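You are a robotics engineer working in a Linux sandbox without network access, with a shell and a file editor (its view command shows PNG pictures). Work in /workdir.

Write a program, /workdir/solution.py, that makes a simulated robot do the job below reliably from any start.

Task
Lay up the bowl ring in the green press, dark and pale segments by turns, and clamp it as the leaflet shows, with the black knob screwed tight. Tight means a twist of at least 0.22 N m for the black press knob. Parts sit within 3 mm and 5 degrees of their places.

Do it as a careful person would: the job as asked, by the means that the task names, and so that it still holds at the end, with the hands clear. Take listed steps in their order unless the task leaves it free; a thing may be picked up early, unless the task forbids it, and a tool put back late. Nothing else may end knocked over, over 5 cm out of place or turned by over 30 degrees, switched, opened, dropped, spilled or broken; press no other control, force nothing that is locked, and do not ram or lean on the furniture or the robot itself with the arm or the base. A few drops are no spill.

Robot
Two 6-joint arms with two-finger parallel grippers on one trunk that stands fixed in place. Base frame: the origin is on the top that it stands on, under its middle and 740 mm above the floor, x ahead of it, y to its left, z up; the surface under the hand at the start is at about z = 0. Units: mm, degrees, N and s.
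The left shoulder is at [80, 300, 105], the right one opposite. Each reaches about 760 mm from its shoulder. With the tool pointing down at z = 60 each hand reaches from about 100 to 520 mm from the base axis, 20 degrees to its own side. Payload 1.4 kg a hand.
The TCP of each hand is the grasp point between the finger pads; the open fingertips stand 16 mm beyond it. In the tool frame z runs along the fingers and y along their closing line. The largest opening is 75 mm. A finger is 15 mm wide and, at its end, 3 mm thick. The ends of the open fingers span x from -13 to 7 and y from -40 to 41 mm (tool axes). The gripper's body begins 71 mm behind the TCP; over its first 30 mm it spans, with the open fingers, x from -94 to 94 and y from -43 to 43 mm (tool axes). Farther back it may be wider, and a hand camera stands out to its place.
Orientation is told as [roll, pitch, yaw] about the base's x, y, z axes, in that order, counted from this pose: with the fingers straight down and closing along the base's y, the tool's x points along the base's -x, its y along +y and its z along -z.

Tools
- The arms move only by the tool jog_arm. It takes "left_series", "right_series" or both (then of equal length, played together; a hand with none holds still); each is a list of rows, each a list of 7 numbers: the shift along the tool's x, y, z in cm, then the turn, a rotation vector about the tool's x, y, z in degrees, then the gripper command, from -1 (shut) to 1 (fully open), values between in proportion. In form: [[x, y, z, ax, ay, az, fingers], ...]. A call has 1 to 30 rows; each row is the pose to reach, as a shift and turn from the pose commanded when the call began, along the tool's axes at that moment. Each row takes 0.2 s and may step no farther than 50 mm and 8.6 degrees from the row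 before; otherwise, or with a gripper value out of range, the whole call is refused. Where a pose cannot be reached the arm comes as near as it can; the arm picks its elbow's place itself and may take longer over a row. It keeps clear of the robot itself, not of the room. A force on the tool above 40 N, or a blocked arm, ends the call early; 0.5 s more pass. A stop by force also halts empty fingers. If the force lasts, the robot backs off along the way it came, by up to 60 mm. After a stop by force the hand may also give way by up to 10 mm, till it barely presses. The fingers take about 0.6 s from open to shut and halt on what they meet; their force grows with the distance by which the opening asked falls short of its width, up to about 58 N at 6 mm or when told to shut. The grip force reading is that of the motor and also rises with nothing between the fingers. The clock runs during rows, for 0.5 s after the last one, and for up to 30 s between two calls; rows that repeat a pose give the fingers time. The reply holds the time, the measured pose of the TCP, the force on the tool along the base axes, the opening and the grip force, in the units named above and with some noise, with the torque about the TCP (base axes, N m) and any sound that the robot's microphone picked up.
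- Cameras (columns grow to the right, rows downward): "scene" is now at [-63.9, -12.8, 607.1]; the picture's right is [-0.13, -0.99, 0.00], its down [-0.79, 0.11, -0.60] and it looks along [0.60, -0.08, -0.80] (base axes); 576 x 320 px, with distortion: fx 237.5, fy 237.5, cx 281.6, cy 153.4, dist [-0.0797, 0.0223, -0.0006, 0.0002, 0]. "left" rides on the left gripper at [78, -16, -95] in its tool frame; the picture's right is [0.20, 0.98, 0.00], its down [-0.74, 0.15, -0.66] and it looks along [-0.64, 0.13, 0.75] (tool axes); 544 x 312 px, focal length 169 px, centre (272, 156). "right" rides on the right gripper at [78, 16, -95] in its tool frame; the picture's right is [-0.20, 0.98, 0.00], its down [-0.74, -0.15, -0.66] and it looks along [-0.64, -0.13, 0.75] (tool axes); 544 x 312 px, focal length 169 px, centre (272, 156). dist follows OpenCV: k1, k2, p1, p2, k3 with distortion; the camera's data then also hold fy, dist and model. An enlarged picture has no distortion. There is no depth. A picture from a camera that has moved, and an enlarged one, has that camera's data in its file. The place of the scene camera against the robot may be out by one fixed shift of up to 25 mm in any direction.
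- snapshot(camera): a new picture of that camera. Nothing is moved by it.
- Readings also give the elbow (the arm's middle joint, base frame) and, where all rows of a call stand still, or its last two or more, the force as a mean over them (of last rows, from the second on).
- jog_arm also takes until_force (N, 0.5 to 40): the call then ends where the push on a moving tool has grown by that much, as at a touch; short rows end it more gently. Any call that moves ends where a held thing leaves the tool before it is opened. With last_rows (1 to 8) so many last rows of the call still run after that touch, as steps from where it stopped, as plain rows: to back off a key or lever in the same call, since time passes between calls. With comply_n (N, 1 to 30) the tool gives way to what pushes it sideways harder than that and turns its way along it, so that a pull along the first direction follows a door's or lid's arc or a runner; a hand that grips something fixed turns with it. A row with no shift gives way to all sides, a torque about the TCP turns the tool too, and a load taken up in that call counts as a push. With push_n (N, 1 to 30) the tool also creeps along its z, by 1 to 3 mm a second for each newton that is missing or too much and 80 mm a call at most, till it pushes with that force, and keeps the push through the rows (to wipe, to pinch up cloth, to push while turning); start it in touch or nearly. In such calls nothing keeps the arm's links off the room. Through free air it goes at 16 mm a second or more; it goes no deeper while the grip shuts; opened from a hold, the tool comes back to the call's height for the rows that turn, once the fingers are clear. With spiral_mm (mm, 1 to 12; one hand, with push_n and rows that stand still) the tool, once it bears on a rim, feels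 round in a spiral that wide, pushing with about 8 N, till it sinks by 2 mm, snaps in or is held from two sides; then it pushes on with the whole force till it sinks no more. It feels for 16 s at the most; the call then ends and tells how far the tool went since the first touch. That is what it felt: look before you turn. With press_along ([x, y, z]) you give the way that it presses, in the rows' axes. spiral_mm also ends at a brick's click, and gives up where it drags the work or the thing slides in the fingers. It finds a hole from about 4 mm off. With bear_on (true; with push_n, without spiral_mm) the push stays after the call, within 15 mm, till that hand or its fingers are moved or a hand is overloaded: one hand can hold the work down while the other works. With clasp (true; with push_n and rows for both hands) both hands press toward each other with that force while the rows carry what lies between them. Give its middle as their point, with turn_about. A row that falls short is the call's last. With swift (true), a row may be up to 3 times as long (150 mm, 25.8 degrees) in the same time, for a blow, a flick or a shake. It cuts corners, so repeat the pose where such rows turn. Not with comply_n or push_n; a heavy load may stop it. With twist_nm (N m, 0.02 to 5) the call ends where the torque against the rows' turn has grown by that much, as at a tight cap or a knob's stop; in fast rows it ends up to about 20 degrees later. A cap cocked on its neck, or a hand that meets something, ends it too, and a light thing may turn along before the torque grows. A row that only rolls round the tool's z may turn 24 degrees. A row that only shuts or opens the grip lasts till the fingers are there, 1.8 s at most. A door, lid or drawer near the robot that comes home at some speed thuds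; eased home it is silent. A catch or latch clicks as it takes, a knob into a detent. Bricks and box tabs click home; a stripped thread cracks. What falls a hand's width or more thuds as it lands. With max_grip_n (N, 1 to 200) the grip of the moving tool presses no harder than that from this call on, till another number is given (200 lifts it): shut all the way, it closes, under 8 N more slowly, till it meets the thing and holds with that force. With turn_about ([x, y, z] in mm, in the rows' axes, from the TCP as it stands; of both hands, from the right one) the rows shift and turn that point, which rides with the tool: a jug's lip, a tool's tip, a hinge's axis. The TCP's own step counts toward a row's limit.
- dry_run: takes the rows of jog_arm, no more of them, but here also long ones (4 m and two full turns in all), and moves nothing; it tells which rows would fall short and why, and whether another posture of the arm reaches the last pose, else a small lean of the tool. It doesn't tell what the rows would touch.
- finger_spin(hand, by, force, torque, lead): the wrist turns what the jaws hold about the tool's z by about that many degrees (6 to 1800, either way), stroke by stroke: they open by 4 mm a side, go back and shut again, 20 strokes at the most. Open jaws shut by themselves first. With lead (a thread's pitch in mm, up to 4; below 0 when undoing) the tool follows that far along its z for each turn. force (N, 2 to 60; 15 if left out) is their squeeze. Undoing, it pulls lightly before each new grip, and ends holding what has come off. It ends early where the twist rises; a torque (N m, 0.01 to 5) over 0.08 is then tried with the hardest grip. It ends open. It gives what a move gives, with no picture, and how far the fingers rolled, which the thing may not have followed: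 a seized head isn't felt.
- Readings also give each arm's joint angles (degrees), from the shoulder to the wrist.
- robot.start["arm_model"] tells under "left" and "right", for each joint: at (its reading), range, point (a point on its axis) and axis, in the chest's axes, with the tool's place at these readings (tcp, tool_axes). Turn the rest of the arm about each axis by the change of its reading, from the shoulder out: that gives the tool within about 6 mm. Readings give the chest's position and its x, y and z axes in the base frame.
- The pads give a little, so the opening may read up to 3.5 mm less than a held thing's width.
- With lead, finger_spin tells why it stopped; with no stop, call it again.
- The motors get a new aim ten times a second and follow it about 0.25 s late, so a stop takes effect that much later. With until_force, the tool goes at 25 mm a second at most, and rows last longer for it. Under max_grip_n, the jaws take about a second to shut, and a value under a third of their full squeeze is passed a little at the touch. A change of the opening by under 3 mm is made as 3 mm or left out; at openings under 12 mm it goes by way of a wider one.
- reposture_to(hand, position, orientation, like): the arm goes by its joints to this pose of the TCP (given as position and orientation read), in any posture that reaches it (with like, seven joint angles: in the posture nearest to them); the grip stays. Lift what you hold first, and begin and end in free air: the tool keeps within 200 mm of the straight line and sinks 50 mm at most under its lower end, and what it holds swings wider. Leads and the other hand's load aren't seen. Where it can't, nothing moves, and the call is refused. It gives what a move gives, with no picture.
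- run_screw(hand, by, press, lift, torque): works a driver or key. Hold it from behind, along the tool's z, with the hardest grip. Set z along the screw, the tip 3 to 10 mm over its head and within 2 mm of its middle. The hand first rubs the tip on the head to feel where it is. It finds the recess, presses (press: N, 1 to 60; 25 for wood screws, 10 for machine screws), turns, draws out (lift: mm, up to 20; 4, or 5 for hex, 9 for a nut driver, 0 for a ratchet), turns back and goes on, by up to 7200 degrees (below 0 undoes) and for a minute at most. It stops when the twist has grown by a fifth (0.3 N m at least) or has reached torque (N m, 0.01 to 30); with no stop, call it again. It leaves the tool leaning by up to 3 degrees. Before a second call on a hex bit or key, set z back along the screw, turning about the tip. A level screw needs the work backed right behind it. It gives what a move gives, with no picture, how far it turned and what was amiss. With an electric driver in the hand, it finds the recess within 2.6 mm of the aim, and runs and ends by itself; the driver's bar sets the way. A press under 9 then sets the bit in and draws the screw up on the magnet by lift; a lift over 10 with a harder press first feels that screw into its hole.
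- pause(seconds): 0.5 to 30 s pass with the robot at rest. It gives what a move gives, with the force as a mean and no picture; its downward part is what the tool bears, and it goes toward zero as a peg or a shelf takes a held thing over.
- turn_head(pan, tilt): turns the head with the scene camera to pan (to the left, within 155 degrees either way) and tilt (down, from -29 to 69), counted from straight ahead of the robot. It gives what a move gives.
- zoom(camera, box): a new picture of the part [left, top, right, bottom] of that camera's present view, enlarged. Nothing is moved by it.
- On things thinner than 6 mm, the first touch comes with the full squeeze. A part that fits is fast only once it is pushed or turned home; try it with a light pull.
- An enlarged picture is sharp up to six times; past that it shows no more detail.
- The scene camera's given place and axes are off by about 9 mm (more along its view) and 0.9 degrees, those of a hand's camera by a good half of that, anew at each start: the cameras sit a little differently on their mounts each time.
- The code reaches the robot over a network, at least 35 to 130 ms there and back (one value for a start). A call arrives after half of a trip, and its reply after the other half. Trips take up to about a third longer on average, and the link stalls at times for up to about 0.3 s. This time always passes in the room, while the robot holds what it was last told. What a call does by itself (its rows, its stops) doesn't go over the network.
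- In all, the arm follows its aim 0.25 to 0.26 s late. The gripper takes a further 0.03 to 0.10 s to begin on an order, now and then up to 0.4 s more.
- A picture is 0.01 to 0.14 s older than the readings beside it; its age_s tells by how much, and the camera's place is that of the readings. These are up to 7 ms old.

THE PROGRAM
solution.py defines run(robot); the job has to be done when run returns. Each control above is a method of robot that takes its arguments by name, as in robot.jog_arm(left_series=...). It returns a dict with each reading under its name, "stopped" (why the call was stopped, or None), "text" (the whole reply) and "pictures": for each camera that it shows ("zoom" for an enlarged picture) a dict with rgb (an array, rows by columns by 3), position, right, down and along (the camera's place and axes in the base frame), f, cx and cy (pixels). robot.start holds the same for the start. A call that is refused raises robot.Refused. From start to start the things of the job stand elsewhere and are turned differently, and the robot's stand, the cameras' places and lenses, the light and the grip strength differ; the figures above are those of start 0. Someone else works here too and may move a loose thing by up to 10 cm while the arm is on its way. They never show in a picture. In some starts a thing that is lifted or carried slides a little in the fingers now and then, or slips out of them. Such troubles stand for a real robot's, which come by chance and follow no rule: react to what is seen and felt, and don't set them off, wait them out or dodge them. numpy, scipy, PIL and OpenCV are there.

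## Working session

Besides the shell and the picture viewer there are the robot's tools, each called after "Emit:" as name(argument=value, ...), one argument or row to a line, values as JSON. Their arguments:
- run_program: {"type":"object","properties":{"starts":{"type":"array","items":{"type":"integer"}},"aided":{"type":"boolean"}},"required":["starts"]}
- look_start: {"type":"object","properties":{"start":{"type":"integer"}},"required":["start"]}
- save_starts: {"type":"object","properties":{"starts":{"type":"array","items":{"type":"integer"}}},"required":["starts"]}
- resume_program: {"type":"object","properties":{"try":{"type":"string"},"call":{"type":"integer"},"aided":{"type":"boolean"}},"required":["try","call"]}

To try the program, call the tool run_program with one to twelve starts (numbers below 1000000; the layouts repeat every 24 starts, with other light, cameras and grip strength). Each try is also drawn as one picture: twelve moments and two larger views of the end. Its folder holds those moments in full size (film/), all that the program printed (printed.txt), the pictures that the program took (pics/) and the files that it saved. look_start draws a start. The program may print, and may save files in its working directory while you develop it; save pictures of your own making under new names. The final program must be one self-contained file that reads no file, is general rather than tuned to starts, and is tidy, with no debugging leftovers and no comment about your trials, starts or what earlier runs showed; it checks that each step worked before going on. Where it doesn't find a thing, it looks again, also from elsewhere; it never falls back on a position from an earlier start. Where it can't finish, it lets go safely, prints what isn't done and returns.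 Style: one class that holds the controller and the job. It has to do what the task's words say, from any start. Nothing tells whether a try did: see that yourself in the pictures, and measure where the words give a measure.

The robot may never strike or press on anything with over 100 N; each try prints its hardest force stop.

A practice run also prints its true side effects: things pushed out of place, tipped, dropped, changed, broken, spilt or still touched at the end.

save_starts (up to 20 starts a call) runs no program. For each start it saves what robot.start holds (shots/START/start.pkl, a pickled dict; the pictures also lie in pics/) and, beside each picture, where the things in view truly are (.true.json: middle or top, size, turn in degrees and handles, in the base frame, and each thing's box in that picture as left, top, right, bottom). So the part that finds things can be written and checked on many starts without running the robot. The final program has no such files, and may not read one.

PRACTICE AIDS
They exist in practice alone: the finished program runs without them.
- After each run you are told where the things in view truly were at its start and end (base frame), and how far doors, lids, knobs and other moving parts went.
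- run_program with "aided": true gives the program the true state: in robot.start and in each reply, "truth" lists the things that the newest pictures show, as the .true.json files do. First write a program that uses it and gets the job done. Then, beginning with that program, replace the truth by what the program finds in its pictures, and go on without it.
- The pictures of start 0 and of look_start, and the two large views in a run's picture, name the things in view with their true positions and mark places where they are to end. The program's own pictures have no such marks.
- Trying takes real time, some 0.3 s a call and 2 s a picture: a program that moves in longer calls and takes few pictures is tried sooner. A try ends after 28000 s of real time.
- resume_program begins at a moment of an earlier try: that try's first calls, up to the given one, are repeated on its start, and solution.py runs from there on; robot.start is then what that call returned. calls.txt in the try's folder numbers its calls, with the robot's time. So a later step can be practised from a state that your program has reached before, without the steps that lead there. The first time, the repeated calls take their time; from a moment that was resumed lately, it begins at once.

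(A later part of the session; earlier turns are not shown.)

```bash
cd /workdir && cat src/50_class.py
```

```text
# ---------------------------------------------------------------------------------------- the job

FRICTION = np.array([0.4, 1.0, 0.95, 0.8, 0.85, 0.65])  # by how much each joint trails its aim, at 300 mm reach
SAG = np.array([0, 0.2, 0.12, 0, 0, 0])
PLATE_SAG = np.array([0, 0.12, 0.12, 1, 1, 1])  # for each mm that a degree of the joint lowers the plate
# A flick of the aim by more than so many times the friction moves a resting joint by a share of the excess.
FLICK_THRESHOLD, FLICK_SHARE = np.array([3, 1.85, 1.8, 1.5, 1.45, 1.8]), np.array([0.6, 0.6, 0.55, 0.35, 0.35, 0.35])
SHOULDER_JOINT = np.eye(6)[1]
AIM_BEYOND = 1.4  # how far past the end of its range a joint may be aimed
TIGHTENING = 0.58  # N m as read: the 0.22 asked for, the wrist's friction and a margin
# Uncertainty of an arm's model: joint zeros, the camera on its mount, the base in the world, sag.
MODEL_SPREAD = np.array([2.5] * 6 + [3] * 3 + [0.5] * 3 + [20] * 2 + [0.5] * 2)


class BowlRingJob:
    """The controller of both arms and the job. A step that has to start afresh raises
    InterruptedError; one that cannot be done raises RuntimeError."""

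    def __init__(self, robot):
        self.robot = robot
        self.lenses = robot.start['pictures']
        self.white = {name: white_point(picture['rgb']) for name, picture in self.lenses.items()}
        self.arms = [self._new_arm(side) for side in SHOULDER]
        self.main = self.board = self.press = self.head = None
        self.loose = []  # parts that lie about: kind, T, seen (by a hand camera)
        self.placed = []  # parts in the press: kind, T
        self.plate_rest = None  # where the plate lay at first, on its two strips
        self.transfers = 0  # how often a part was rearranged since the last one was placed
        self.tried = []  # the grips tried since then
        self.ring_checked = True  # whether the segments in the press were seen to sit well

    def _new_arm(self, side):
        reading = self.robot.start
        tool = self._read_pose(side, reading)
        arm = Record(side=side, mount=inv(tool) @ camera_pose(self.lenses[side]), model=np.zeros(len(MODEL_SPREAD)),
                     sightings=[], fix=np.eye(4), grip=75.0, load=None, in_step=False, parked=False,
                     stiction=np.zeros((2, 6)))
        self._read(arm, reading)
        arm.aim = arm.joints
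        return arm

    # ------------------------------------------------------------------------- where an arm is

    @staticmethod
    def _read_pose(side, reading):
        attitude = Rotation.from_euler('xyz', reading[side + '_orientation'], degrees=True)
        return pose(attitude.as_matrix() @ DOWN, reading[side + '_position'])

    def _read(self, arm, reading):
        """Take the joint angles from a reply, sharpened by the finer reading of the tool's position."""
        joints = mirrored(arm.side, np.delete(reading[arm.side + '_joint angles'], 2))
        J = jacobian(lambda q: forward(arm.side, q), joints)
        miss = difference(self._read_pose(arm.side, reading), forward(arm.side, joints))
        arm.joints = joints + solve(J.T @ J + np.eye(6), J.T @ miss)
        arm.opening, arm.elbow = reading[arm.side + '_opening'], np.array(reading[arm.side + '_elbow'])
        arm.twist = reading[arm.side + '_wrist_torque'][2]

    @staticmethod
    def _joint_errors(joints, model):
        """How far the true joint angles are from the read ones: their zeros, and sag under the arm's weight."""
        upper, fore = np.sin(np.radians(np.cumsum(joints[..., 1:3], -1))).T
        return model[:6] + np.multiply.outer(model[14] * (upper.T + 0.6 * fore.T), np.eye(6)[1]) \
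            + np.multiply.outer(model[15] * fore.T, np.eye(6)[2])

    def _model_tool(self, arm, joints, model):
        return shift([*model[12:14], 0]) @ forward(arm.side, joints + self._joint_errors(joints, model))

    def _model_camera(self, arm, joints, model):
        return self._model_tool(arm, joints, model) @ nudged(arm.mount, model[6:12])

    def _tool(self, arm, joints=None):
        """The tool's pose in the world."""
        return arm.fix @ self._model_tool(arm, arm.joints if joints is None else joints, arm.model)

    def _joints_for(self, arm, T):
        true = inverse(arm.side, inv(arm.fix @ shift([*arm.model[12:14], 0])) @ T)
        return true - self._joint_errors(true - arm.model[:6], arm.model)

    def _learn(self, arm, camera, covariance):
        """Add a sighting of where the hand's camera truly is, and fit the arm's model to all of them."""
        J = jacobian(lambda q: self._model_camera(arm, q, arm.model), arm.joints)
        weight = inv(covariance + 0.15 ** 2 * J @ J.T)  # each joint has some play
        arm.sightings.append((arm.joints, camera, weight))
        joints, cameras, weights = map(np.array, zip(*arm.sightings))
        for _ in range(3):
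            J = jacobian(lambda model: self._model_camera(arm, joints, model), arm.model)
            miss = difference(cameras, self._model_camera(arm, joints, arm.model))[..., None]
            trust = 1 / (1 + miss.mT @ weights @ miss / 20 * (len(joints) > 3))
            weighted = trust * J.mT @ weights
            arm.model = arm.model + solve((weighted @ J).sum(0) + np.diag(MODEL_SPREAD ** -2),
                                          (weighted @ miss).sum(0)[:, 0] - arm.model / MODEL_SPREAD ** 2)
        arm.fix = camera @ inv(self._model_camera(arm, arm.joints, arm.model))

    # ----------------------------------------------------------------------------------- moving

    def _command(self, control, **arguments):
        """Call a control that moves an arm. After a stop, the commanded poses of both arms are in doubt."""
        reply = control(**arguments)
        for arm in self.arms:
            self._read(arm, reply)
        if reply['stopped'] or 'out of reach' in reply['text']:
            for arm in self.arms:
                arm.aim, arm.in_step = arm.joints, False
            raise InterruptedError(f'a move {reply["stopped"] or "fell short"}')

    def _send(self, arm, aims):
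        """Aim the joints at these angles, one row each."""
        arm.parked = False
        for first in range(0, len(aims), 30):
            chunk = in_range(aims[first:first + 30], AIM_BEYOND)
            steps = inv(forward(arm.side, arm.aim)) @ forward(arm.side, chunk)
            rows = np.c_[steps[:, :3, 3] / 10, turn_vector(steps), np.full(len(chunk), arm.grip / 37.5 - 1)]
            self._command(self.robot.jog_arm, **{arm.side + '_series': rows.tolist()})
            arm.aim = chunk[-1]

    @staticmethod
    def _row_lengths(arm, aims):
        """The steps from aim to aim, as shares of the longest that a row may make."""
        poses = forward(arm.side, in_range(aims, AIM_BEYOND))
        steps = difference(poses[1:], poses[:-1])
        return np.maximum(norm(steps[:, :3], axis=1) / 46, norm(steps[:, 3:], axis=1) / 8.25)

    def _steer(self, arm, aims, hold=0):
        """Aim the joints at these angles in turn, with rows put in between where a step is too long."""
        rows = [arm.aim]
        if arm.load and arm.load.kind == 'plate':  # the other parts weigh next to nothing
            aims = aims + PLATE_SAG * jacobian(lambda q: forward(arm.side, q) @ arm.load.held, np.array(aims))[:, 2]
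        for aim in aims:
            between = np.array([rows[-1], aim])
            while self._row_lengths(arm, between).max() > 1:
                between = np.linspace(rows[-1], aim, len(between) + 1)
            rows += list(between[1:])
        self._send(arm, rows[1:] + rows[-1:] * hold)

    @staticmethod
    def _friction(arm, joints):
        """The shoulder's friction grows with the load on it."""
        reach = norm(forward(arm.side, joints)[:2, 3] - SHOULDER[arm.side][:2])
        return FRICTION + SHOULDER_JOINT * (reach / 300 - 1)

    def _follow(self, arm, path, hold=0):
        """Lead the joints through these angles, aiming ahead of each by its friction."""
        aims, reached, way = [], arm.joints, np.zeros(6)
        for joints in path:
            moves = abs(joints - reached) > 0.25
            way, reached = np.where(moves, np.sign(joints - reached), way), np.where(moves, joints, reached)
            aims.append(reached + self._friction(arm, reached) * way - SAG)
        self._steer(arm, aims, hold)

    def _get_in_step(self, arm):
        """Set an arm's commanded pose anew, where it stands, if that is in doubt."""
        for _ in range(3):
            if not arm.in_step:
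                aim = in_range(arm.joints, -1)
                T = forward(arm.side, aim)
                attitude = Rotation.from_matrix(T[:3, :3] @ DOWN).as_euler('xyz', degrees=True)
                with suppress(self.robot.Refused, InterruptedError):
                    self._command(self.robot.reposture_to, hand=arm.side, position=T[:3, 3].tolist(),
                                  orientation=attitude.tolist(), like=np.insert(mirrored(arm.side, aim), 2, 0).tolist())
                    arm.aim, arm.in_step = aim, True

    def _settle(self, arm, goal, point, tolerance, tries=6):
        """Bring a point of the tool to where a pose of the tool has it, within (level, height, yaw).

        Friction leaves the joints a few tenths of a degree off; short flicks of the aim take that up.
        """
        weight = 1 / np.array([tolerance[0], tolerance[0], tolerance[1], 1.5, 1.5, tolerance[2]]) ** 2
        for _ in range(tries):
            before, error = arm.joints, difference(goal @ point, self._tool(arm) @ point)
            if (np.array([norm(error[:2]), abs(error[2]), abs(error[5])]) < tolerance).all() and norm(error[3:5]) < 1.8:
                return True
            J = jacobian(lambda q: self._tool(arm, q) @ point, before)
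            step = solve(J.T * weight @ J + 0.05 * np.eye(6), J.T * weight @ error)
            if abs(step).max() > 1.6:
                self._follow(arm, [before + step], hold=1)
                continue
            if abs(step[[0, 2]]).max() < 0.7:  # the wrist moves more finely than the base and the elbow
                step = solve(J.T * weight @ J + np.diag([1e4, 4, 1e4, 0.3, 0.3, 0.3]), J.T * weight @ error)
            ways = (step > 0).astype(int), np.arange(6)
            threshold = FLICK_THRESHOLD * self._friction(arm, before) + arm.stiction[ways]
            flick = np.where(abs(step) > 0.05, np.sign(step) * threshold + step / FLICK_SHARE - SAG, 0)
            flick /= max(1, 1.05 * self._row_lengths(arm, [before, before + flick])[0])
            self._steer(arm, [before, before + flick, before])
            lack = (step - (arm.joints - before)) * np.sign(step) * (abs(step) > 0.1)
            arm.stiction[ways] += 0.5 * (lack > 0.75 * abs(step)) - 0.3 * (lack < -0.15 - 0.5 * abs(step))
            arm.stiction = arm.stiction.clip(-0.6, 2.5)
        return False

    def _raised(self, arm, T, height, back=0):
        """The joint angles for a pose drawn back along the fingers and lifted. Where the wrist cannot
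        keep the tool's attitude up there, the shoulder makes up the rest."""
        step = height * Z - back * T[:3, 2]
        for share in (1, 0.5, 0.25, 0):
            joints = self._joints_for(arm, shift(share * step) @ T)
            if leeway(joints) > 0:
                break
        joints = in_range(joints)
        reached = self._tool(arm, joints)
        return joints + self._dip(arm, reached, reached[2, 3] - T[2, 3] - step[2])

    @staticmethod
    def _dip(arm, T, depth):
        """The change of the joints that lowers the tool from a pose by the shoulder alone."""
        return np.degrees(depth / (norm(T[:2, 3] - SHOULDER[arm.side][:2]) - 20)) * SHOULDER_JOINT

    def _glide(self, arm, goal, hold=0):
        """Move the tool in a straight line."""
        here = self._tool(arm)
        step = difference(goal, here)
        count = int(max(norm(step[:3]) / 10, norm(step[3:]) / 6)) + 1
        ends = arm.joints, self._raised(arm, shift(-20 * Z) @ goal, 20)
        share = np.arange(1, count + 1)[:, None] / count
        path = self._joints_for(arm, nudged(here, share * step))
        self._follow(arm, np.where(leeway(path)[:, None] > -0.5, path, ends[0] + share * (ends[1] - ends[0])), hold)

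    def _set_grip(self, arm, opening, rows=3):
        arm.grip = float(np.clip(opening, 0, 75))
        self._steer(arm, [arm.joints], hold=rows - 1)

    def _obstacles(self):
        return [(BOARD, self.board), (PRESS, self.press)] + [(SOLIDS[p.kind], p.T) for p in self.loose + self.placed]

    def _room(self, arm, tool, opening, load=None, ignore=None):
        """How far the gripper at a pose, with a (solid, pose in the tool) as its load, is from all else."""
        hand = [(FINGER, tool @ finger) for finger in finger_poses(opening)] + [(BODY[arm.side], tool)]
        hand += [(load[0], tool @ load[1])] if load else []
        points = np.vstack([moved(T, solid.points[::1 + len(solid.points) // 350]) for solid, T in hand])
        things = [thing for thing in self._obstacles() if ignore is None or thing[1] is not ignore.T]
        stud = self.press[:3, 3] + np.outer([STUD_TOP - 4, STUD_TOP - 20], Z)
        return min(points[:, 2].min(), distance_to(things, points), distance_to(hand, stud) - STUD_RADIUS,
                   self._room_behind(points), norm(points[:, :2], axis=1).min() - MAST_RADIUS,
                   norm(points[:, :2] - SHOULDER[arm.side][:2] * [1, -1], axis=1).min() - SHOULDER_RADIUS)

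    def _room_behind(self, points):
        """The leaflet and other people's things stand behind the board; no part of the hand goes there."""
        local = moved(inv(self.board), points)
        return (BOARD_SIZE[0] / 2 + 42 + 0.2 * local[:, 2] - local[:, 0]).min()

    def _travel(self, arm, goal, hold=0):
        """Go to these joint angles through free air, the shoulder lifting the hand over what is in the way."""
        for other in self.arms:
            if other is not arm:
                self._park(other)
        self._get_in_step(arm)
        if arm.parked:
            self._steer(arm, [folded(np.clip(goal[0], -45, 45))])
        arm.stiction[:] = 0
        load = arm.load and (SOLIDS[arm.load.kind], arm.load.held)

        def room(joints):
            return self._room(arm, self._tool(arm, joints), max(arm.opening, arm.grip), load)

        ends = self._tool(arm, np.linspace(arm.joints, goal, 9))
        steps = difference(ends[1:], ends[:-1])
        count = int(np.maximum(norm(steps[:, :3], axis=1) / 40, norm(steps[:, 3:], axis=1) / 7.5).sum()) + 1
        share = np.linspace(0, 1, count + 1)
        wanted = np.minimum(22, min(room(arm.joints), room(goal)) - 1 + 5 * np.minimum(share, 1 - share) * count)
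        for tuck in (0, 8, 16):
            path = arm.joints + np.outer(share, goal - arm.joints) + tuck * np.outer(np.sin(np.pi * share), [0, -1, 1.2, 0, 0, 0])
            corners = moved(self._tool(arm, path), np.vstack([GRIPPER, [0, 0, TIP]]))
            if count < 3 or self._room_behind(corners[1:-1].reshape(-1, 3)) > min(10, wanted[0]):
< truncated lines 262-275 >
...ts + self._dip(arm, self._tool(arm), min(0, self._tool(arm)[2, 3] - 200)).clip(-40, 0)
            arm.grip = arm.grip if arm.load else 75.0
            self._steer(arm, [up, folded(np.clip(up[0], -45, 45)), folded(60 if arm.side == 'left' else -60)])
            arm.parked = True

    # ---------------------------------------------------------------------------------- looking

    def _zoom(self, camera, T, points):
        """An enlarged picture that holds these points, from a camera at pose T."""
        lens = self.lenses[camera]
        size = np.array(lens['rgb'].shape[1::-1])
        flat = project(Record(T=T, f=1, centre=0), points).clip(-2, 2)
        square = np.minimum((flat ** 2).sum(1, keepdims=True), 1.5)
        k1, k2 = lens.get('dist', (0, 0))[:2]
        pixels = (flat * (1 + k1 * square + k2 * square ** 2) * lens['f'] + [lens['cx'], lens['cy']]).clip(0, size)
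        half = size / 2 * np.clip((np.ptp(pixels, axis=0) / size).max(), 1 / 6, 0.98)
        middle = np.clip((pixels.min(0) + pixels.max(0)) / 2, half, size - half)
        box = np.round(np.r_[middle - half, middle + half]).astype(int).tolist()
        return self.robot.zoom(camera=camera, box=box)['pictures']['zoom']

    def _scene_view(self, points):
        picture = self._zoom('scene', self.head.fix @ self.head.T, points)
        view = make_view(picture, self.head.fix @ camera_pose(picture), self.white['scene'])
        for arm in self.arms:
            chain = np.array([SHOULDER[arm.side] * [1, 1, 0], SHOULDER[arm.side], arm.elbow,
                              *moved(self._tool(arm), np.array([WRIST, -30 * Z]))])
            links = [(ends[:, None] + cylinder(40, -40, 40, 15, 8)).reshape(-1, 3) for ends in np.stack([chain[:-1], chain[1:]], 1)]
            view.free &= 1 - fill(np.zeros_like(view.free), [project(view, link) for link in links])
        return view

    def _hand_view(self, arm, points):
        """A picture of these points from the hand's camera, with its fingers masked."""
        mount = nudged(arm.mount, arm.model[6:12])
        picture = self._zoom(arm.side, self._tool(arm) @ mount, points)
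        arm.joints = inverse(arm.side, camera_pose(picture) @ inv(arm.mount))
        view = make_view(picture, self._tool(arm) @ mount, self.white[arm.side])
        view.mount = mount
        view.blockers = [(FINGER, self._tool(arm) @ finger) for finger in finger_poses(arm.opening)]
        width = int(view.f / 45) * 2 + 1
        view.free = 1 - cv2.dilate(silhouette(view, view.blockers), np.ones((width, width), np.uint8))
        return view

    @staticmethod
    def _around(middle, radius):
        return middle + np.c_[polygon(radius, 12), np.zeros(12)]

    def _turn_head(self, pan, tilt):
        self.robot.turn_head(pan=float(pan), tilt=float(tilt))
        self.robot.pause(seconds=0.5)
        picture = self.robot.snapshot(camera='scene')['pictures']['scene']
        self.head = Record(T=camera_pose(picture), fix=np.eye(4))

    def _find_board(self):
        """Find the press and its board with the scene camera, and level that camera on the board."""
        for arm in self.arms:
            self._park(arm)
        for pan in (0, -30, 30):
            self._turn_head(pan, 52)
            view = self._scene_view(self._around(np.array([380, 0, 0]), 900))
            green, points = from_above(view, colour_map(view, 'press'), (380, 0), (700, 1500), 4, PRESS_FLOOR)
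            disc = cv2.getStructuringElement(cv2.MORPH_ELLIPSE, (45, 45)).astype(np.float32)
            cover = cv2.filter2D(green, -1, disc / disc.sum())
            if cover.max() > 0.7:
                press = points[cover > cover.max() - 0.03].mean(0)
                toward = press - self.head.T[:3, 3]
                self._turn_head(np.degrees(np.arctan2(toward[1], toward[0])), 52)
                if self._level_on_board(press * [1, 1, 0]):
                    return
        raise RuntimeError('the press and its board were not found')

    def _level_on_board(self, press):
        view = self._scene_view(press + np.array([[x, y, 0] for x in (-230, 280) for y in (-430, 430)]))
        blue, points = from_above(view, colour_map(view, 'board'), press, (700, 1100), 3, BOARD_TOP)
        mask = cv2.morphologyEx((blue > 0.5).astype(np.uint8), cv2.MORPH_OPEN, np.ones((3, 3), np.uint8))
        count, labels = cv2.connectedComponents(cv2.morphologyEx(mask, cv2.MORPH_CLOSE, np.ones((7, 7), np.uint8)))
        if count < 2:
            return False
        middle, size, angle = cv2.minAreaRect(points[labels == np.bincount(labels[labels > 0]).argmax(), :2].astype(np.float32))
        guess = shift([*middle, 0]) @ turn(((angle + 90 * (size[0] > size[1]) + 90) % 180 - 90) * Z)
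        spread = [20, 20, 20, 1.5, 1.5, 3]
        fit = fit_pose(view, BOARD, guess, spread, [20, 10, 4], colour_map(view, 'board'))
        fit = fit_pose(view, BOARD, guess, spread, [3, 2.5], start=fit.T)
        if fit.support < 0.5:
            return False
        self.board = shift(fit.T[:3, 3] * [1, 1, 0]) @ turn(turn_vector(fit.T)[2] * Z)
        self.head.fix = self.board @ inv(fit.T)
        press = moved(self.head.fix, press[None])[0] * [1, 1, 0]
        view = self._scene_view(self._around(press + 40 * Z, 150))
        fits = [self._fit_press(view, shift(press) @ turn(yaw * Z), [15, 15, 2, 0.3, 0.3, 6], 30) for yaw in (0, -12, 12)]
        fit = max(fits, key=lambda result: result.support)
        self.press = shift(fit.T[:3, 3] * [1, 1, 0]) @ turn(turn_vector(fit.T)[2] * Z)
        return fit.support > 0.4

    def _balance_colours(self):
        """Take each camera's white from the bare table round the board, as it showed at the start."""
        for name, picture in self.lenses.items():
            view = make_view(picture, camera_pose(picture), 0)
            pixels = np.stack(np.meshgrid(*map(np.arange, view.size)), -1)
            local = moved(inv(self.board), point_at(view, pixels, 0))[..., :2]
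            beyond = (abs(local) - BOARD_SIZE / 2).max(-1)
            bare = (beyond > 45) & (beyond < 220) & (local[..., 0] < BOARD_SIZE[0] / 2 + 50) & (view.grey > 80)
            if bare.sum() > 500:
                self.white[name] = white_point(picture['rgb'], bare)

    def _fit_press(self, view, guess, spread, error):
        """Fit the press to a picture in which it may be off by `error` mm: its green outline, then its edges.

        Once the ring is laid and hides much of the press, the edges of what lies in it count too.
        """
        mm = view.f / norm(guess[:3, 3] - view.T[:3, 3])
        laid = self.ring_checked and not self._missing('pale') and not self._missing('dark')
        contents = [(OPAQUE[part.kind], part.T) for part in self.placed]
        if laid:
            press = make_press([moved(inv(self.press) @ T, piece) for solid, T in contents for piece in solid.pieces])
        else:
            press, view = PRESS, Record(**vars(view) | {'blockers': view.blockers + contents})
        searches = [search * mm for search in (40, 20, 8, 3) if 4 * laid < search < 2 * error]
        start = fit_pose(view, PRESS_BASE, guess, spread, searches, colour_map(view, 'press')).T
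        return fit_pose(view, press, guess, spread, [max(3, 3 * mm), max(3, 1.5 * mm), 2.5, 2.5], start=start)

    def _sight_press(self, arm, view, error=4):
        """Correct the arm and the view by where the press shows. Tells whether it showed well enough."""
        fit = self._fit_press(view, self.press, [error] * 3 + [min(3, error / 4)] * 3, error)
        if fit.support < 0.45 or fit.count < 60:
            return False
        correction = self.press @ inv(fit.T)
        lever = np.eye(6)
        lever[:3, 3:] = np.radians(np.cross(np.eye(3), view.T[:3, 3] - fit.T[:3, 3])).T
        view.T = correction @ view.T
        view.blockers = [(solid, correction @ T) for solid, T in view.blockers]
        self._learn(arm, view.T, 4 * lever @ inv(fit.information) @ lever.T)
        return True

    def _viewpoints(self, arm, target, distance, margin):
        """The joint angles from which the hand's camera has a point in plain view, the most upright first."""
        ray = unit(arm.mount[:3, 2] - 0.2 * arm.mount[:3, 1])
        attitudes = np.array([lean @ spin @ pose(DOWN) for lean in leanings([15, 30, 45], 8) for spin in spins(360, 30)])
        tools = shift(target) @ attitudes @ shift(-arm.mount[:3, 3] - distance * ray)
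        joints = self._joints_for(arm, tools)
        steep = tilt(-attitudes[:, :3, :3] @ ray)
        return [joints[i] for i in np.flatnonzero((leeway(joints) > 2) & (steep < 62))
                if self._room(arm, tools[i], 75) > margin]

    def _calibrate(self, arm):
        """Look at the press from several sides, which tells the errors of the arm and its camera."""
        target = self.press[:3, 3] + PRESS_FLOOR * Z
        for _ in range(10):
            if len(arm.sightings) >= (6 if arm is self.main else 4):
                return
            first = not arm.sightings
            for distance in (300, 360, 420) if first else (215, 270, 330, 400):
                choices = np.array(self._viewpoints(arm, target, distance, 35 if first else 25))
                if len(choices) > 8:
                    break
            been = np.array([sighting[0] for sighting in arm.sightings] + [arm.joints])
            novelty = norm((choices[:, None] - been) * [1, 1, 1, 1, 1.5, 0.5], axis=2).min(1)
            effort = abs(choices - arm.joints).max(1)
            arm.grip = 75.0
            self._travel(arm, choices[np.argmax(np.minimum(novelty, 45) - 0.1 * effort - first * abs(choices[:, 5]))], hold=4)
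            error = 50 if first else 20 if len(arm.sightings) < 3 else 10
            self._sight_press(arm, self._hand_view(arm, self._around(target, PRESS_RADIUS + 1.3 * error)), error)
        raise RuntimeError(f'the {arm.side} hand could not make out the press')

    def _in_press(self, point):
        return norm(point[:2] - self.press[:2, 3]) < PRESS_RADIUS

    def _ground(self, point):
        """The height of the table, the board or the press under a point."""
        if self._in_press(point):
            return PRESS_FLOOR + STEP_HEIGHT
        return BOARD_TOP * (abs(moved(inv(self.board), point[None])[0, :2]) < BOARD_SIZE / 2).all()

    def _missing(self, kind):
        return (5 if SOLIDS[kind] is SEGMENT else 1) - sum(part.kind == kind for part in self.placed)

    @staticmethod
    def _cover(view, part, width):
        """Leave the pixels of a known part, and some round them, out of the search."""
        outline = silhouette(view, [(OPAQUE[part.kind], part.T)])
        view.free &= 1 - cv2.dilate(outline, np.ones((width, width), np.uint8))

    @staticmethod
    def _shows(view, part):
        """Whether a part should be well in view, if it is where it is thought to be."""
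        outline = silhouette(view, [(SOLIDS[part.kind], part.T)])
        pixel = project(view, part.T[None, :3, 3])[0]
        return (abs(pixel - view.size / 2) < view.size * 0.4).all() and view.free[outline > 0].mean() > 0.7

    def _spots(self, view, kind, middle, size):
        """Yield the points at which a picture has patches of a kind's colour that nothing explains yet."""
        blur, least = {'plate': (30, 0.7), 'collar': (5, 0.55)}.get(kind, (7, 0.55))
        _, points = from_above(view, view.grey, middle, np.add(size, 4 * blur), 2, 24)
        local = moved(inv(self.board), points)[..., :2]
        allowed = (abs(points - middle)[..., :2] < np.array(size) / 2).all(-1) & (local[..., 0] < BOARD_SIZE[0] / 2 + 35)
        if kind == 'plate':
            allowed &= (abs(local) < BOARD_SIZE / 2 - 20).all(-1)
        for _ in range(8):
            cover = from_above(view, colour_map(view, kind) * view.free, middle, np.add(size, 4 * blur), 2, 24)[0]
            cover = cv2.GaussianBlur(cover, (0, 0), blur / 2) * allowed
            if cover.max() < least:
                return
            peak = points.reshape(-1, 3)[cover.argmax()]
            spot = points[(cover > 0.93 * cover.max()) & (norm(points - peak, axis=2) < 3 * blur)].mean(0)
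            allowed &= norm(points - spot, axis=2) > 3 * blur
            height = self._ground(spot) + {'plate': 18, 'collar': 6}.get(kind, 12)
            yield point_at(view, project(view, spot[None]), height)[0]

    def _search(self, view, middle, size, kinds, close):
        """Renew the list of loose parts in a patch of the table. `close` is true for a hand's view."""
        def note(kind, fit):
            self.loose = [part for part in self.loose if part.kind != kind or norm(part.T[:3, 3] - fit.T[:3, 3]) > 16]
            self.loose.append(Record(kind=kind, T=fit.T, merit=fit.merit, seen=close))
            self._cover(view, self.loose[-1], 3)

        view.blockers += [(BOARD, self.board @ shift(-Z))]
        if self._in_press(middle):
            view.blockers += [(PRESS, self.press)] + [(OPAQUE[part.kind], part.T) for part in self.placed]
        due = [part for part in self.loose if part.kind in kinds and self._shows(view, part)
               and (abs(part.T[:2, 3] - middle[:2]) < np.array(size) / 2).all()]
        self.loose = [part for part in self.loose if not any(part is other for other in due)]
        for part in self.placed + self.loose:
            self._cover(view, part, 7)
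        for part in due:
            if part.seen or part.kind not in ('collar', 'knob'):  # from afar, their attitudes are in doubt
                fit = refit(view, part.kind, part.T)
                if fit.merit > GOOD_MERIT[part.kind] + 0.1:
                    note(part.kind, fit)
        for kind in filter(self._missing, kinds):
            for spot in self._spots(view, kind, middle, size):
                fit = best_pose(view, kind, spot)
                if fit.merit > GOOD_MERIT[kind] - 0.15 and fit.overlap > 0.4:
                    note(kind, fit)

    def _survey(self):
        """Find the loose parts with the scene camera, both arms out of its way."""
        for arm in self.arms:
            self._park(arm)
        self.loose = []
        size = np.array([245, 460])
        for x, y in np.ndindex(2, 2):
            middle = self.board[:3, 3] + [(x - 0.5) * size[0] - 30, (y - 0.5) * size[1], 0]
            corners = middle + np.array([[u, v, 20] for u in (-1, 1) for v in (-1, 1)]) * [*(size / 2 + 45), 1]
            self._search(self._scene_view(corners), middle, size + 10, SOLIDS, close=False)

    def _inspect(self, arm, middle, radius, kind):
        """Renew the loose parts round a point from where the hand now is."""
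        view = self._hand_view(arm, self._around(middle, radius + 15))
        if arm.load:
            self._cover(view, Record(kind=arm.load.kind, T=self._tool(arm) @ arm.load.held), 25)
        kinds = [other for other in SOLIDS if other != 'plate' or kind == 'plate']
        self._search(view, middle, (2 * radius,) * 2, kinds, close=True)
```

```bash
cd /workdir && cat src/60_plan.py src/40_grips.py
```

```text
    # --------------------------------------------------------------------------------- planning

    @staticmethod
    def _strain(joints):
        """A cost for postures near the end of a joint's range, stretched or swung far round; infinite out of range."""
        room = leeway(joints)
        excess = np.maximum(0, [(7 - room) / 4, (52 - joints[..., 2]) / 7, (abs(joints[..., 0]) - 58) / 7])
        return np.where(room > 0.5, (excess ** 2).sum(0), np.inf)

    def _pick_costs(self, ways, joints):
        """What each grip costs at its joint angles. One like an earlier try is dearer."""
        costs = ways.cost + self._strain(joints)
        for tool in self.tried:
            costs = costs + 5 * np.exp(-((difference(ways.tool, tool) / 14) ** 2).sum(1))
        return costs

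    def _pick_check(self, arm, ways):
        """A function that tells for a grip's number how wide to open, and what its tightness costs."""
        known = {}

        def check(i):
            if i not in known:
                known[i] = None, np.inf
                for gap, cost in ((18, 0), (10, 1.5)):
                    room = min(self._room(arm, ways.tool[i] @ shift(-back * Z), ways.width[i] + gap) for back in (0, 12))
                    cost += max(0, 3 - room) / 2 + 8 * max(0, 1 - room)
                    if room > -1.5 and cost < known[i][1]:
                        known[i] = ways.width[i] + gap, cost
                    if room > 1:
                        break
            return known[i]

        return check

    @staticmethod
    def _cheapest(costs, extra_cost):
        """The index and cost of the best choice, where a further cost is dear to work out."""
        best, patience = (None, np.inf), 400
        for flat in np.argsort(costs, axis=None)[:8000]:
            index = np.unravel_index(flat, costs.shape)
            patience -= best[0] is not None
            if not (patience and costs[index] < best[1] - 0.2):
                break
            cost = costs[index] + extra_cost(*index)
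            best = (index, cost) if cost < best[1] else best
        return best

    def _tools_at(self, kind, place, held):
        """The tool's poses that have a held part at its place: one for each way the part fits there."""
        ways = [np.eye(4), turn(180 * X)] if SOLIDS[kind] is SEGMENT else spins(360, 15)
        tools = np.array([place @ way @ inv(held) for way in ways])
        if kind == 'collar':
            tools = np.where(tools[..., 2:3, 2:3] > 0, place @ turn(180 * X) @ inv(place) @ tools, tools)
        return tools

    def _place_costs(self, arm, kind, tools):
        """What it costs to reach the tool's poses at a place, and the way there from above."""
        rise = 12 if SOLIDS[kind] is SEGMENT else STUD_TOP + 12 - self._stack_height()
        costs = sum(self._strain(self._joints_for(arm, shift(up * Z) @ tools)) for up in (0, rise))
        return costs + (tilt(-tools[..., :3, 2]) / (8 if kind == 'knob' else 25)) ** 2

    def _plan_direct(self, arm, part, places):
        """The best grip in which an arm can take a part straight to one of the places, or None."""
        ways = grips(part.kind, part.T)
        pick_joints = self._joints_for(arm, ways.tool)
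        pick_costs = self._pick_costs(ways, pick_joints)
        use = np.flatnonzero(ways.final & np.isfinite(pick_costs))
        places = [place for place in places if all(norm((other.T - place)[:2, 3]) > 30 for other in self.loose if other is not part)]
        if not len(use) or not places:
            return None
        tools = np.array([self._tools_at(part.kind, place, ways.held[use]) for place in places])
        wrist = self._joints_for(arm, tools)[..., 5] - pick_joints[use, 5]
        here = abs(pick_joints[use] - arm.joints).max(1) * (not arm.parked)
        costs = pick_costs[use] + self._place_costs(arm, part.kind, tools) + (abs(wrist) + here) / 250
        check = self._pick_check(arm, ways)

        def tightness(place, way, i):
            cost = check(use[i])[1]
            room = self._room(arm, tools[place, way, i], ways.width[use[i]] + 6, ignore=part) if cost < np.inf else 0
            return cost + (max(0, 3 - room) if room > 1 else np.inf)

        index, cost = self._cheapest(costs, tightness)
        if index is None:
            return None
        i = use[index[2]]
        return Record(arm=arm, part=part, tool=ways.tool[i], held=ways.held[i], width=ways.width[i],
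                      opening=check(i)[0], place=places[index[0]], cost=cost)

    def _free_spots(self, part):
        """Some well spread points on the board where a part can be set down, handy for the main arm."""
        radius = SOLIDS[part.kind].radius
        x, y = (np.arange(-half, half, 15) for half in BOARD_SIZE / 2 - radius - 12)
        points = moved(self.board, np.stack(np.broadcast_arrays(x[:, None], y, BOARD_TOP), -1).reshape(-1, 3))
        others = [(other.T, SOLIDS[other.kind].radius) for other in self.loose if other is not part]
        if part.kind != 'plate' and self.plate_rest is not None:
            others.append((self.plate_rest, 60))
        gap = np.min([norm(points[:, :2] - T[:2, 3], axis=1) - size - radius
                      for T, size in others + [(self.press, PRESS_RADIUS)]], 0)
        reach = norm(points[:, :2] - SHOULDER[self.main.side][:2], axis=1)
        costs = (np.maximum(0, 40 - gap) / 15) ** 2 + (np.maximum(0, abs(reach - 320) - 90) / 40) ** 2 \
            + norm(points - part.T[:3, 3], axis=1) / 400 + np.where(gap < 4, np.inf, 0)
        spots = []
        while len(spots) < 12 and costs.min() < np.inf:
            spots.append((points[costs.argmin()], costs.min()))
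            costs[norm(points - spots[-1][0], axis=1) < 50] = np.inf
        return spots

    def _rest_tools(self, arm, part, held):
        """For each way of holding a part, the poses of the tool that set it down on free spots, with
        their costs and the poses in which the part then comes to rest: arrays by grip and choice."""
        solid, spots = SOLIDS[part.kind], self._free_spots(part)
        attitudes, bonus, limits = map(np.array, zip(*resting_attitudes(part.kind, part.T)))
        tools = attitudes[:, None] @ inv(held)
        slant = tilt(-tools[..., :3, 2])
        lean = np.clip((slant - 20) * 0.7, 0, limits[:, None])  # the part falls the rest of the way
        costs = bonus[:, None] + 1.5 * (lean / (limits[:, None] + 1)) ** 2 + ((slant - lean) / 30) ** 2
        costs[slant - lean > 65] = np.inf
        best = costs.argmin(0), np.arange(len(held))
        costs = costs[best]
        leaning = turn(lean[best][:, None] * unit(np.cross(Z, tools[best][:, :3, 2]))) @ attitudes[best[0]]
        stand, final = (shift(np.outer([-lowest(solid, T) for T in poses], Z)) @ poses
                        for poses in (leaning, attitudes[best[0]]))
        bases = np.array([shift(spot) @ spin for spot, _ in spots for spin in spins(360, 15)]).reshape(-1, 4, 4)
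        tools, final = bases @ (stand @ inv(held))[:, None], bases @ final[:, None]
        costs = costs[:, None] + np.repeat([cost for _, cost in spots], 24) + self._strain(self._joints_for(arm, tools))
        if solid is SEGMENT:  # lying across the main arm's reach, it can be taken either way round
            costs += 4 * (final[..., :2, 1] * unit(final[..., :2, 3] - SHOULDER[self.main.side][:2])).sum(-1) ** 2
        return tools, costs, final

    def _plan_rest(self, arm, part, held, widths, costs, wrists):
        """Among several grips, each with its cost so far and its wrist angle, the best to set a part down
        from: its number, the tool's pose there, the pose in which the part comes to rest, and the cost."""
        tools, rest_costs, final = self._rest_tools(arm, part, held)
        costs = costs[:, None] + rest_costs + abs(self._joints_for(arm, tools)[..., 5] - wrists[:, None]) / 250

        def tightness(i, choice):
            room = self._room(arm, tools[i, choice], widths[i] + 7, ignore=part)
            return max(0, 4 - room) / 2 if room > -2 else np.inf

        index, cost = self._cheapest(costs, tightness)
        return index and (index[0], tools[index], final[index], cost)

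    def _plan_transfer(self, arm, part):
        """The best way for an arm to set a part down upright and handy, or nearer to that, or None."""
        ways = grips(part.kind, part.T)
        pick_joints = self._joints_for(arm, ways.tool)
        pick_costs = self._pick_costs(ways, pick_joints) + abs(pick_joints - arm.joints).max(1) / 100 * (not arm.parked)
        check = self._pick_check(arm, ways)
        possible = (i for i in np.argsort(pick_costs)[:1500] if pick_costs[i] < np.inf and check(i)[0])
        use = np.array(list(islice(possible, 250)), int)
        rest = len(use) and self._plan_rest(arm, part, ways.held[use], ways.width[use],
                                            pick_costs[use] + [check(i)[1] for i in use], pick_joints[use, 5])
        if not rest:
            return None
        i = use[rest[0]]
        return Record(arm=arm, part=part, tool=ways.tool[i], held=ways.held[i], width=ways.width[i],
                      opening=check(i)[0], place=None, cost=rest[3] + 6 + 2 * self.transfers)

    def _plan(self, parts, places, looks):
        """What to do next: take one of the parts to a place or, if none can go there yet, rearrange one.

        The more looks the hand over the parts has had at them, the dearer is a change of hands.
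        """
        plans = [plan for part in parts if (plan := self._plan_direct(self.main, part, places))]
        if not plans or min(plan.cost for plan in plans) > 7 + 2 * self.transfers:
            for part in parts:
                for arm in self.arms:
                    if plan := self._plan_transfer(arm, part):
                        plan.cost += 1.5 * (arm is not self.main) + (0.5 + 2 * looks ** 2) * arm.parked
                        plans.append(plan)
        return min(plans, key=lambda plan: plan.cost, default=None)

    def _stack_height(self):
        """The top of what lies in the press."""
        return PRESS_FLOOR + 22 + sum({'plate': 24, 'collar': 10}.get(part.kind, 0) for part in self.placed)

    def _places(self, kind):
        """The free places for a kind of part. Dark segments take every other side of the decagon."""
        if SOLIDS[kind] is not SEGMENT:
            return [self.press @ shift((self._stack_height() - lowest(SOLIDS[kind], np.eye(4))) * Z)]
        places = [self.press @ turn(36 * side * Z) @ shift([RING_RADIUS, 0, PRESS_FLOOR + 11])
                  for side in range(kind == 'pale', 10, 2)]
        return [place for place in places if all(norm(place[:3, 3] - part.T[:3, 3]) > 15 for part in self.placed)]

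# ------------------------------------------------------------------------------------------ grips

TIP = 16.0  # from the TCP to the fingertips
GRIPPER = prism([[-99, -48], [15, -48], [15, 48], [-99, 48]], -200, -68)
CAMERA = prism([[15, -130], [15, -112], [84, -90], [103, -108], [86, -128]], 0, 36)[:, [0, 2, 1]]  # with its stalk
BODY = {side: make_solid([GRIPPER, CAMERA * [1, way, 1]], 14) for side, way in (('left', -1), ('right', 1))}


def pinches(kind, T):
    """The lines along which a part can be pinched, in its own frame.

    Each is (direction, a point on it, width, the spots of the pad on which that point may lie as
    (x, depth behind the fingertip) with the best first, whether the part can go to its place so).
    """
    if SOLIDS[kind] is SEGMENT:
        ends = [(Y, 4 * X, 48.4, [(-1, 2), (-1, -1)], False)] if T[2, 0] > 0.7 else []  # else it slips out
        return [(X, 0 * X, 22, [(-4, 0), (-4, -2.5)], True), (Z, 0 * X, 22, [(-4, 1), (-4, -2), (-4, -4)], False)] + ends
    if kind == 'knob':
        return ([(np.r_[way, 0], 4 * Z, 39.9, [(-4, 12), (-4, 9), (-4, 6)], True) for way in polygon(1, 6, 30)[:3]]
                + [(np.r_[way, 0], 4 * Z, 44, [(-2, 9), (-2, 6)], False) for way in polygon(1, 6)[:3]])
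    level = unit(np.cross(T[2, :3], Z) + 1e-6 * X)
    diameters = [turn(angle * Z)[:3, :3] @ level for angle in range(0, 180, 15)]
    if kind == 'plate':
        return [(way, 4 * Z, 2 * HUB_RADIUS, [(-1, 5), (-1, 2), (-1, 0)], True) for way in diameters]
    if abs(T[2, 2]) > 0.8:
        return [(way, 0 * X, 26, [(0, 3), (0, 1), (0, -1)], True) for way in diameters]
    return ([(way, 0 * X, 26, [(-1, 6), (-1, 3), (3, 5)], False) for way in diameters]
            + [(Z, 0 * X, 10, [(-2, 3), (-2, 0), (-2, -3), (-2, -6)], False)])


def grips(kind, T):
    """Arrays of ways to take a part at pose T: `tool` as the fingers shut, `held` the part's pose in
    the tool once they have turned it square to the pads, `width`, `final` and `cost`."""
    found = []
    pitch, roll = (a.ravel() for a in np.meshgrid(np.arange(-49, 36, 3.5), [0, -10, 10, -20, 20, -30, 30]))
    for direction, point, width, spots, final in pinches(kind, T):
        across = T[:3, :3] @ direction
        if abs(across[2]) > 0.72:
            continue
        down = unit(across[2] * across - Z)
        askew = 0 if kind == 'plate' else 20 if width > 10 else 30  # how far the pads may turn the part
        use = np.flatnonzero(abs(roll) <= askew)
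        for y in (across, -across):
            square = pose(np.c_[np.cross(y, down), y, down], moved(T, point[None])[0]) @ turn(pitch[:, None] * Y)
            for rank, (x, depth) in enumerate(spots):
                back = shift([-x, 0, depth - TIP])
                tool = square @ turn(roll[:, None] * X) @ back
                cost = (tilt(-tool[:, :3, 2]) / 30) ** 2 + (roll / max(8, askew - 14)) ** 2 + 0.3 * rank
                found += [(tool[use], inv(square[use] @ back) @ T, np.full(len(use), width),
                           np.full(len(use), final), cost[use])]
    return Record(**dict(zip(('tool', 'held', 'width', 'final', 'cost'), map(np.concatenate, zip(*found)))))


def resting_attitudes(kind, T):
    """The attitudes in which a part may be set down: (attitude, cost, the lean from which it
    still falls into it). The one in which it goes to its place is free of cost."""
    if SOLIDS[kind] is SEGMENT:
        return [(np.eye(4), 0, 27), (turn(180 * X), 0, 27), (turn(90 * Y), 20, 25), (turn(-90 * Y), 20, 25)]
    if kind == 'collar':
        return [(np.eye(4), 0, 48), (turn(180 * X), 0, 48)]
    if kind == 'knob':
        return [(np.eye(4), 0, 24)] + [(turn(90 * X) @ spin, 20, 20) for spin in spins(360, 60)]
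    return [(np.eye(4), 0, 0)]


def lowest(solid, T):
    return min(moved(T, piece)[..., 2].min() for piece in solid.pieces)


def distance_to(things, points):
    """The least distance from some points to any of the (solid, pose), up to 40 mm."""
    least = 40.0
    for solid, T in things:
        near = points[norm(points - T[:3, 3], axis=1) < solid.radius + least]
        if len(near):
            local = moved(inv(T), near)
            least = min(least, *(outside(planes, local).min() for planes in solid.hulls))
    return least
```

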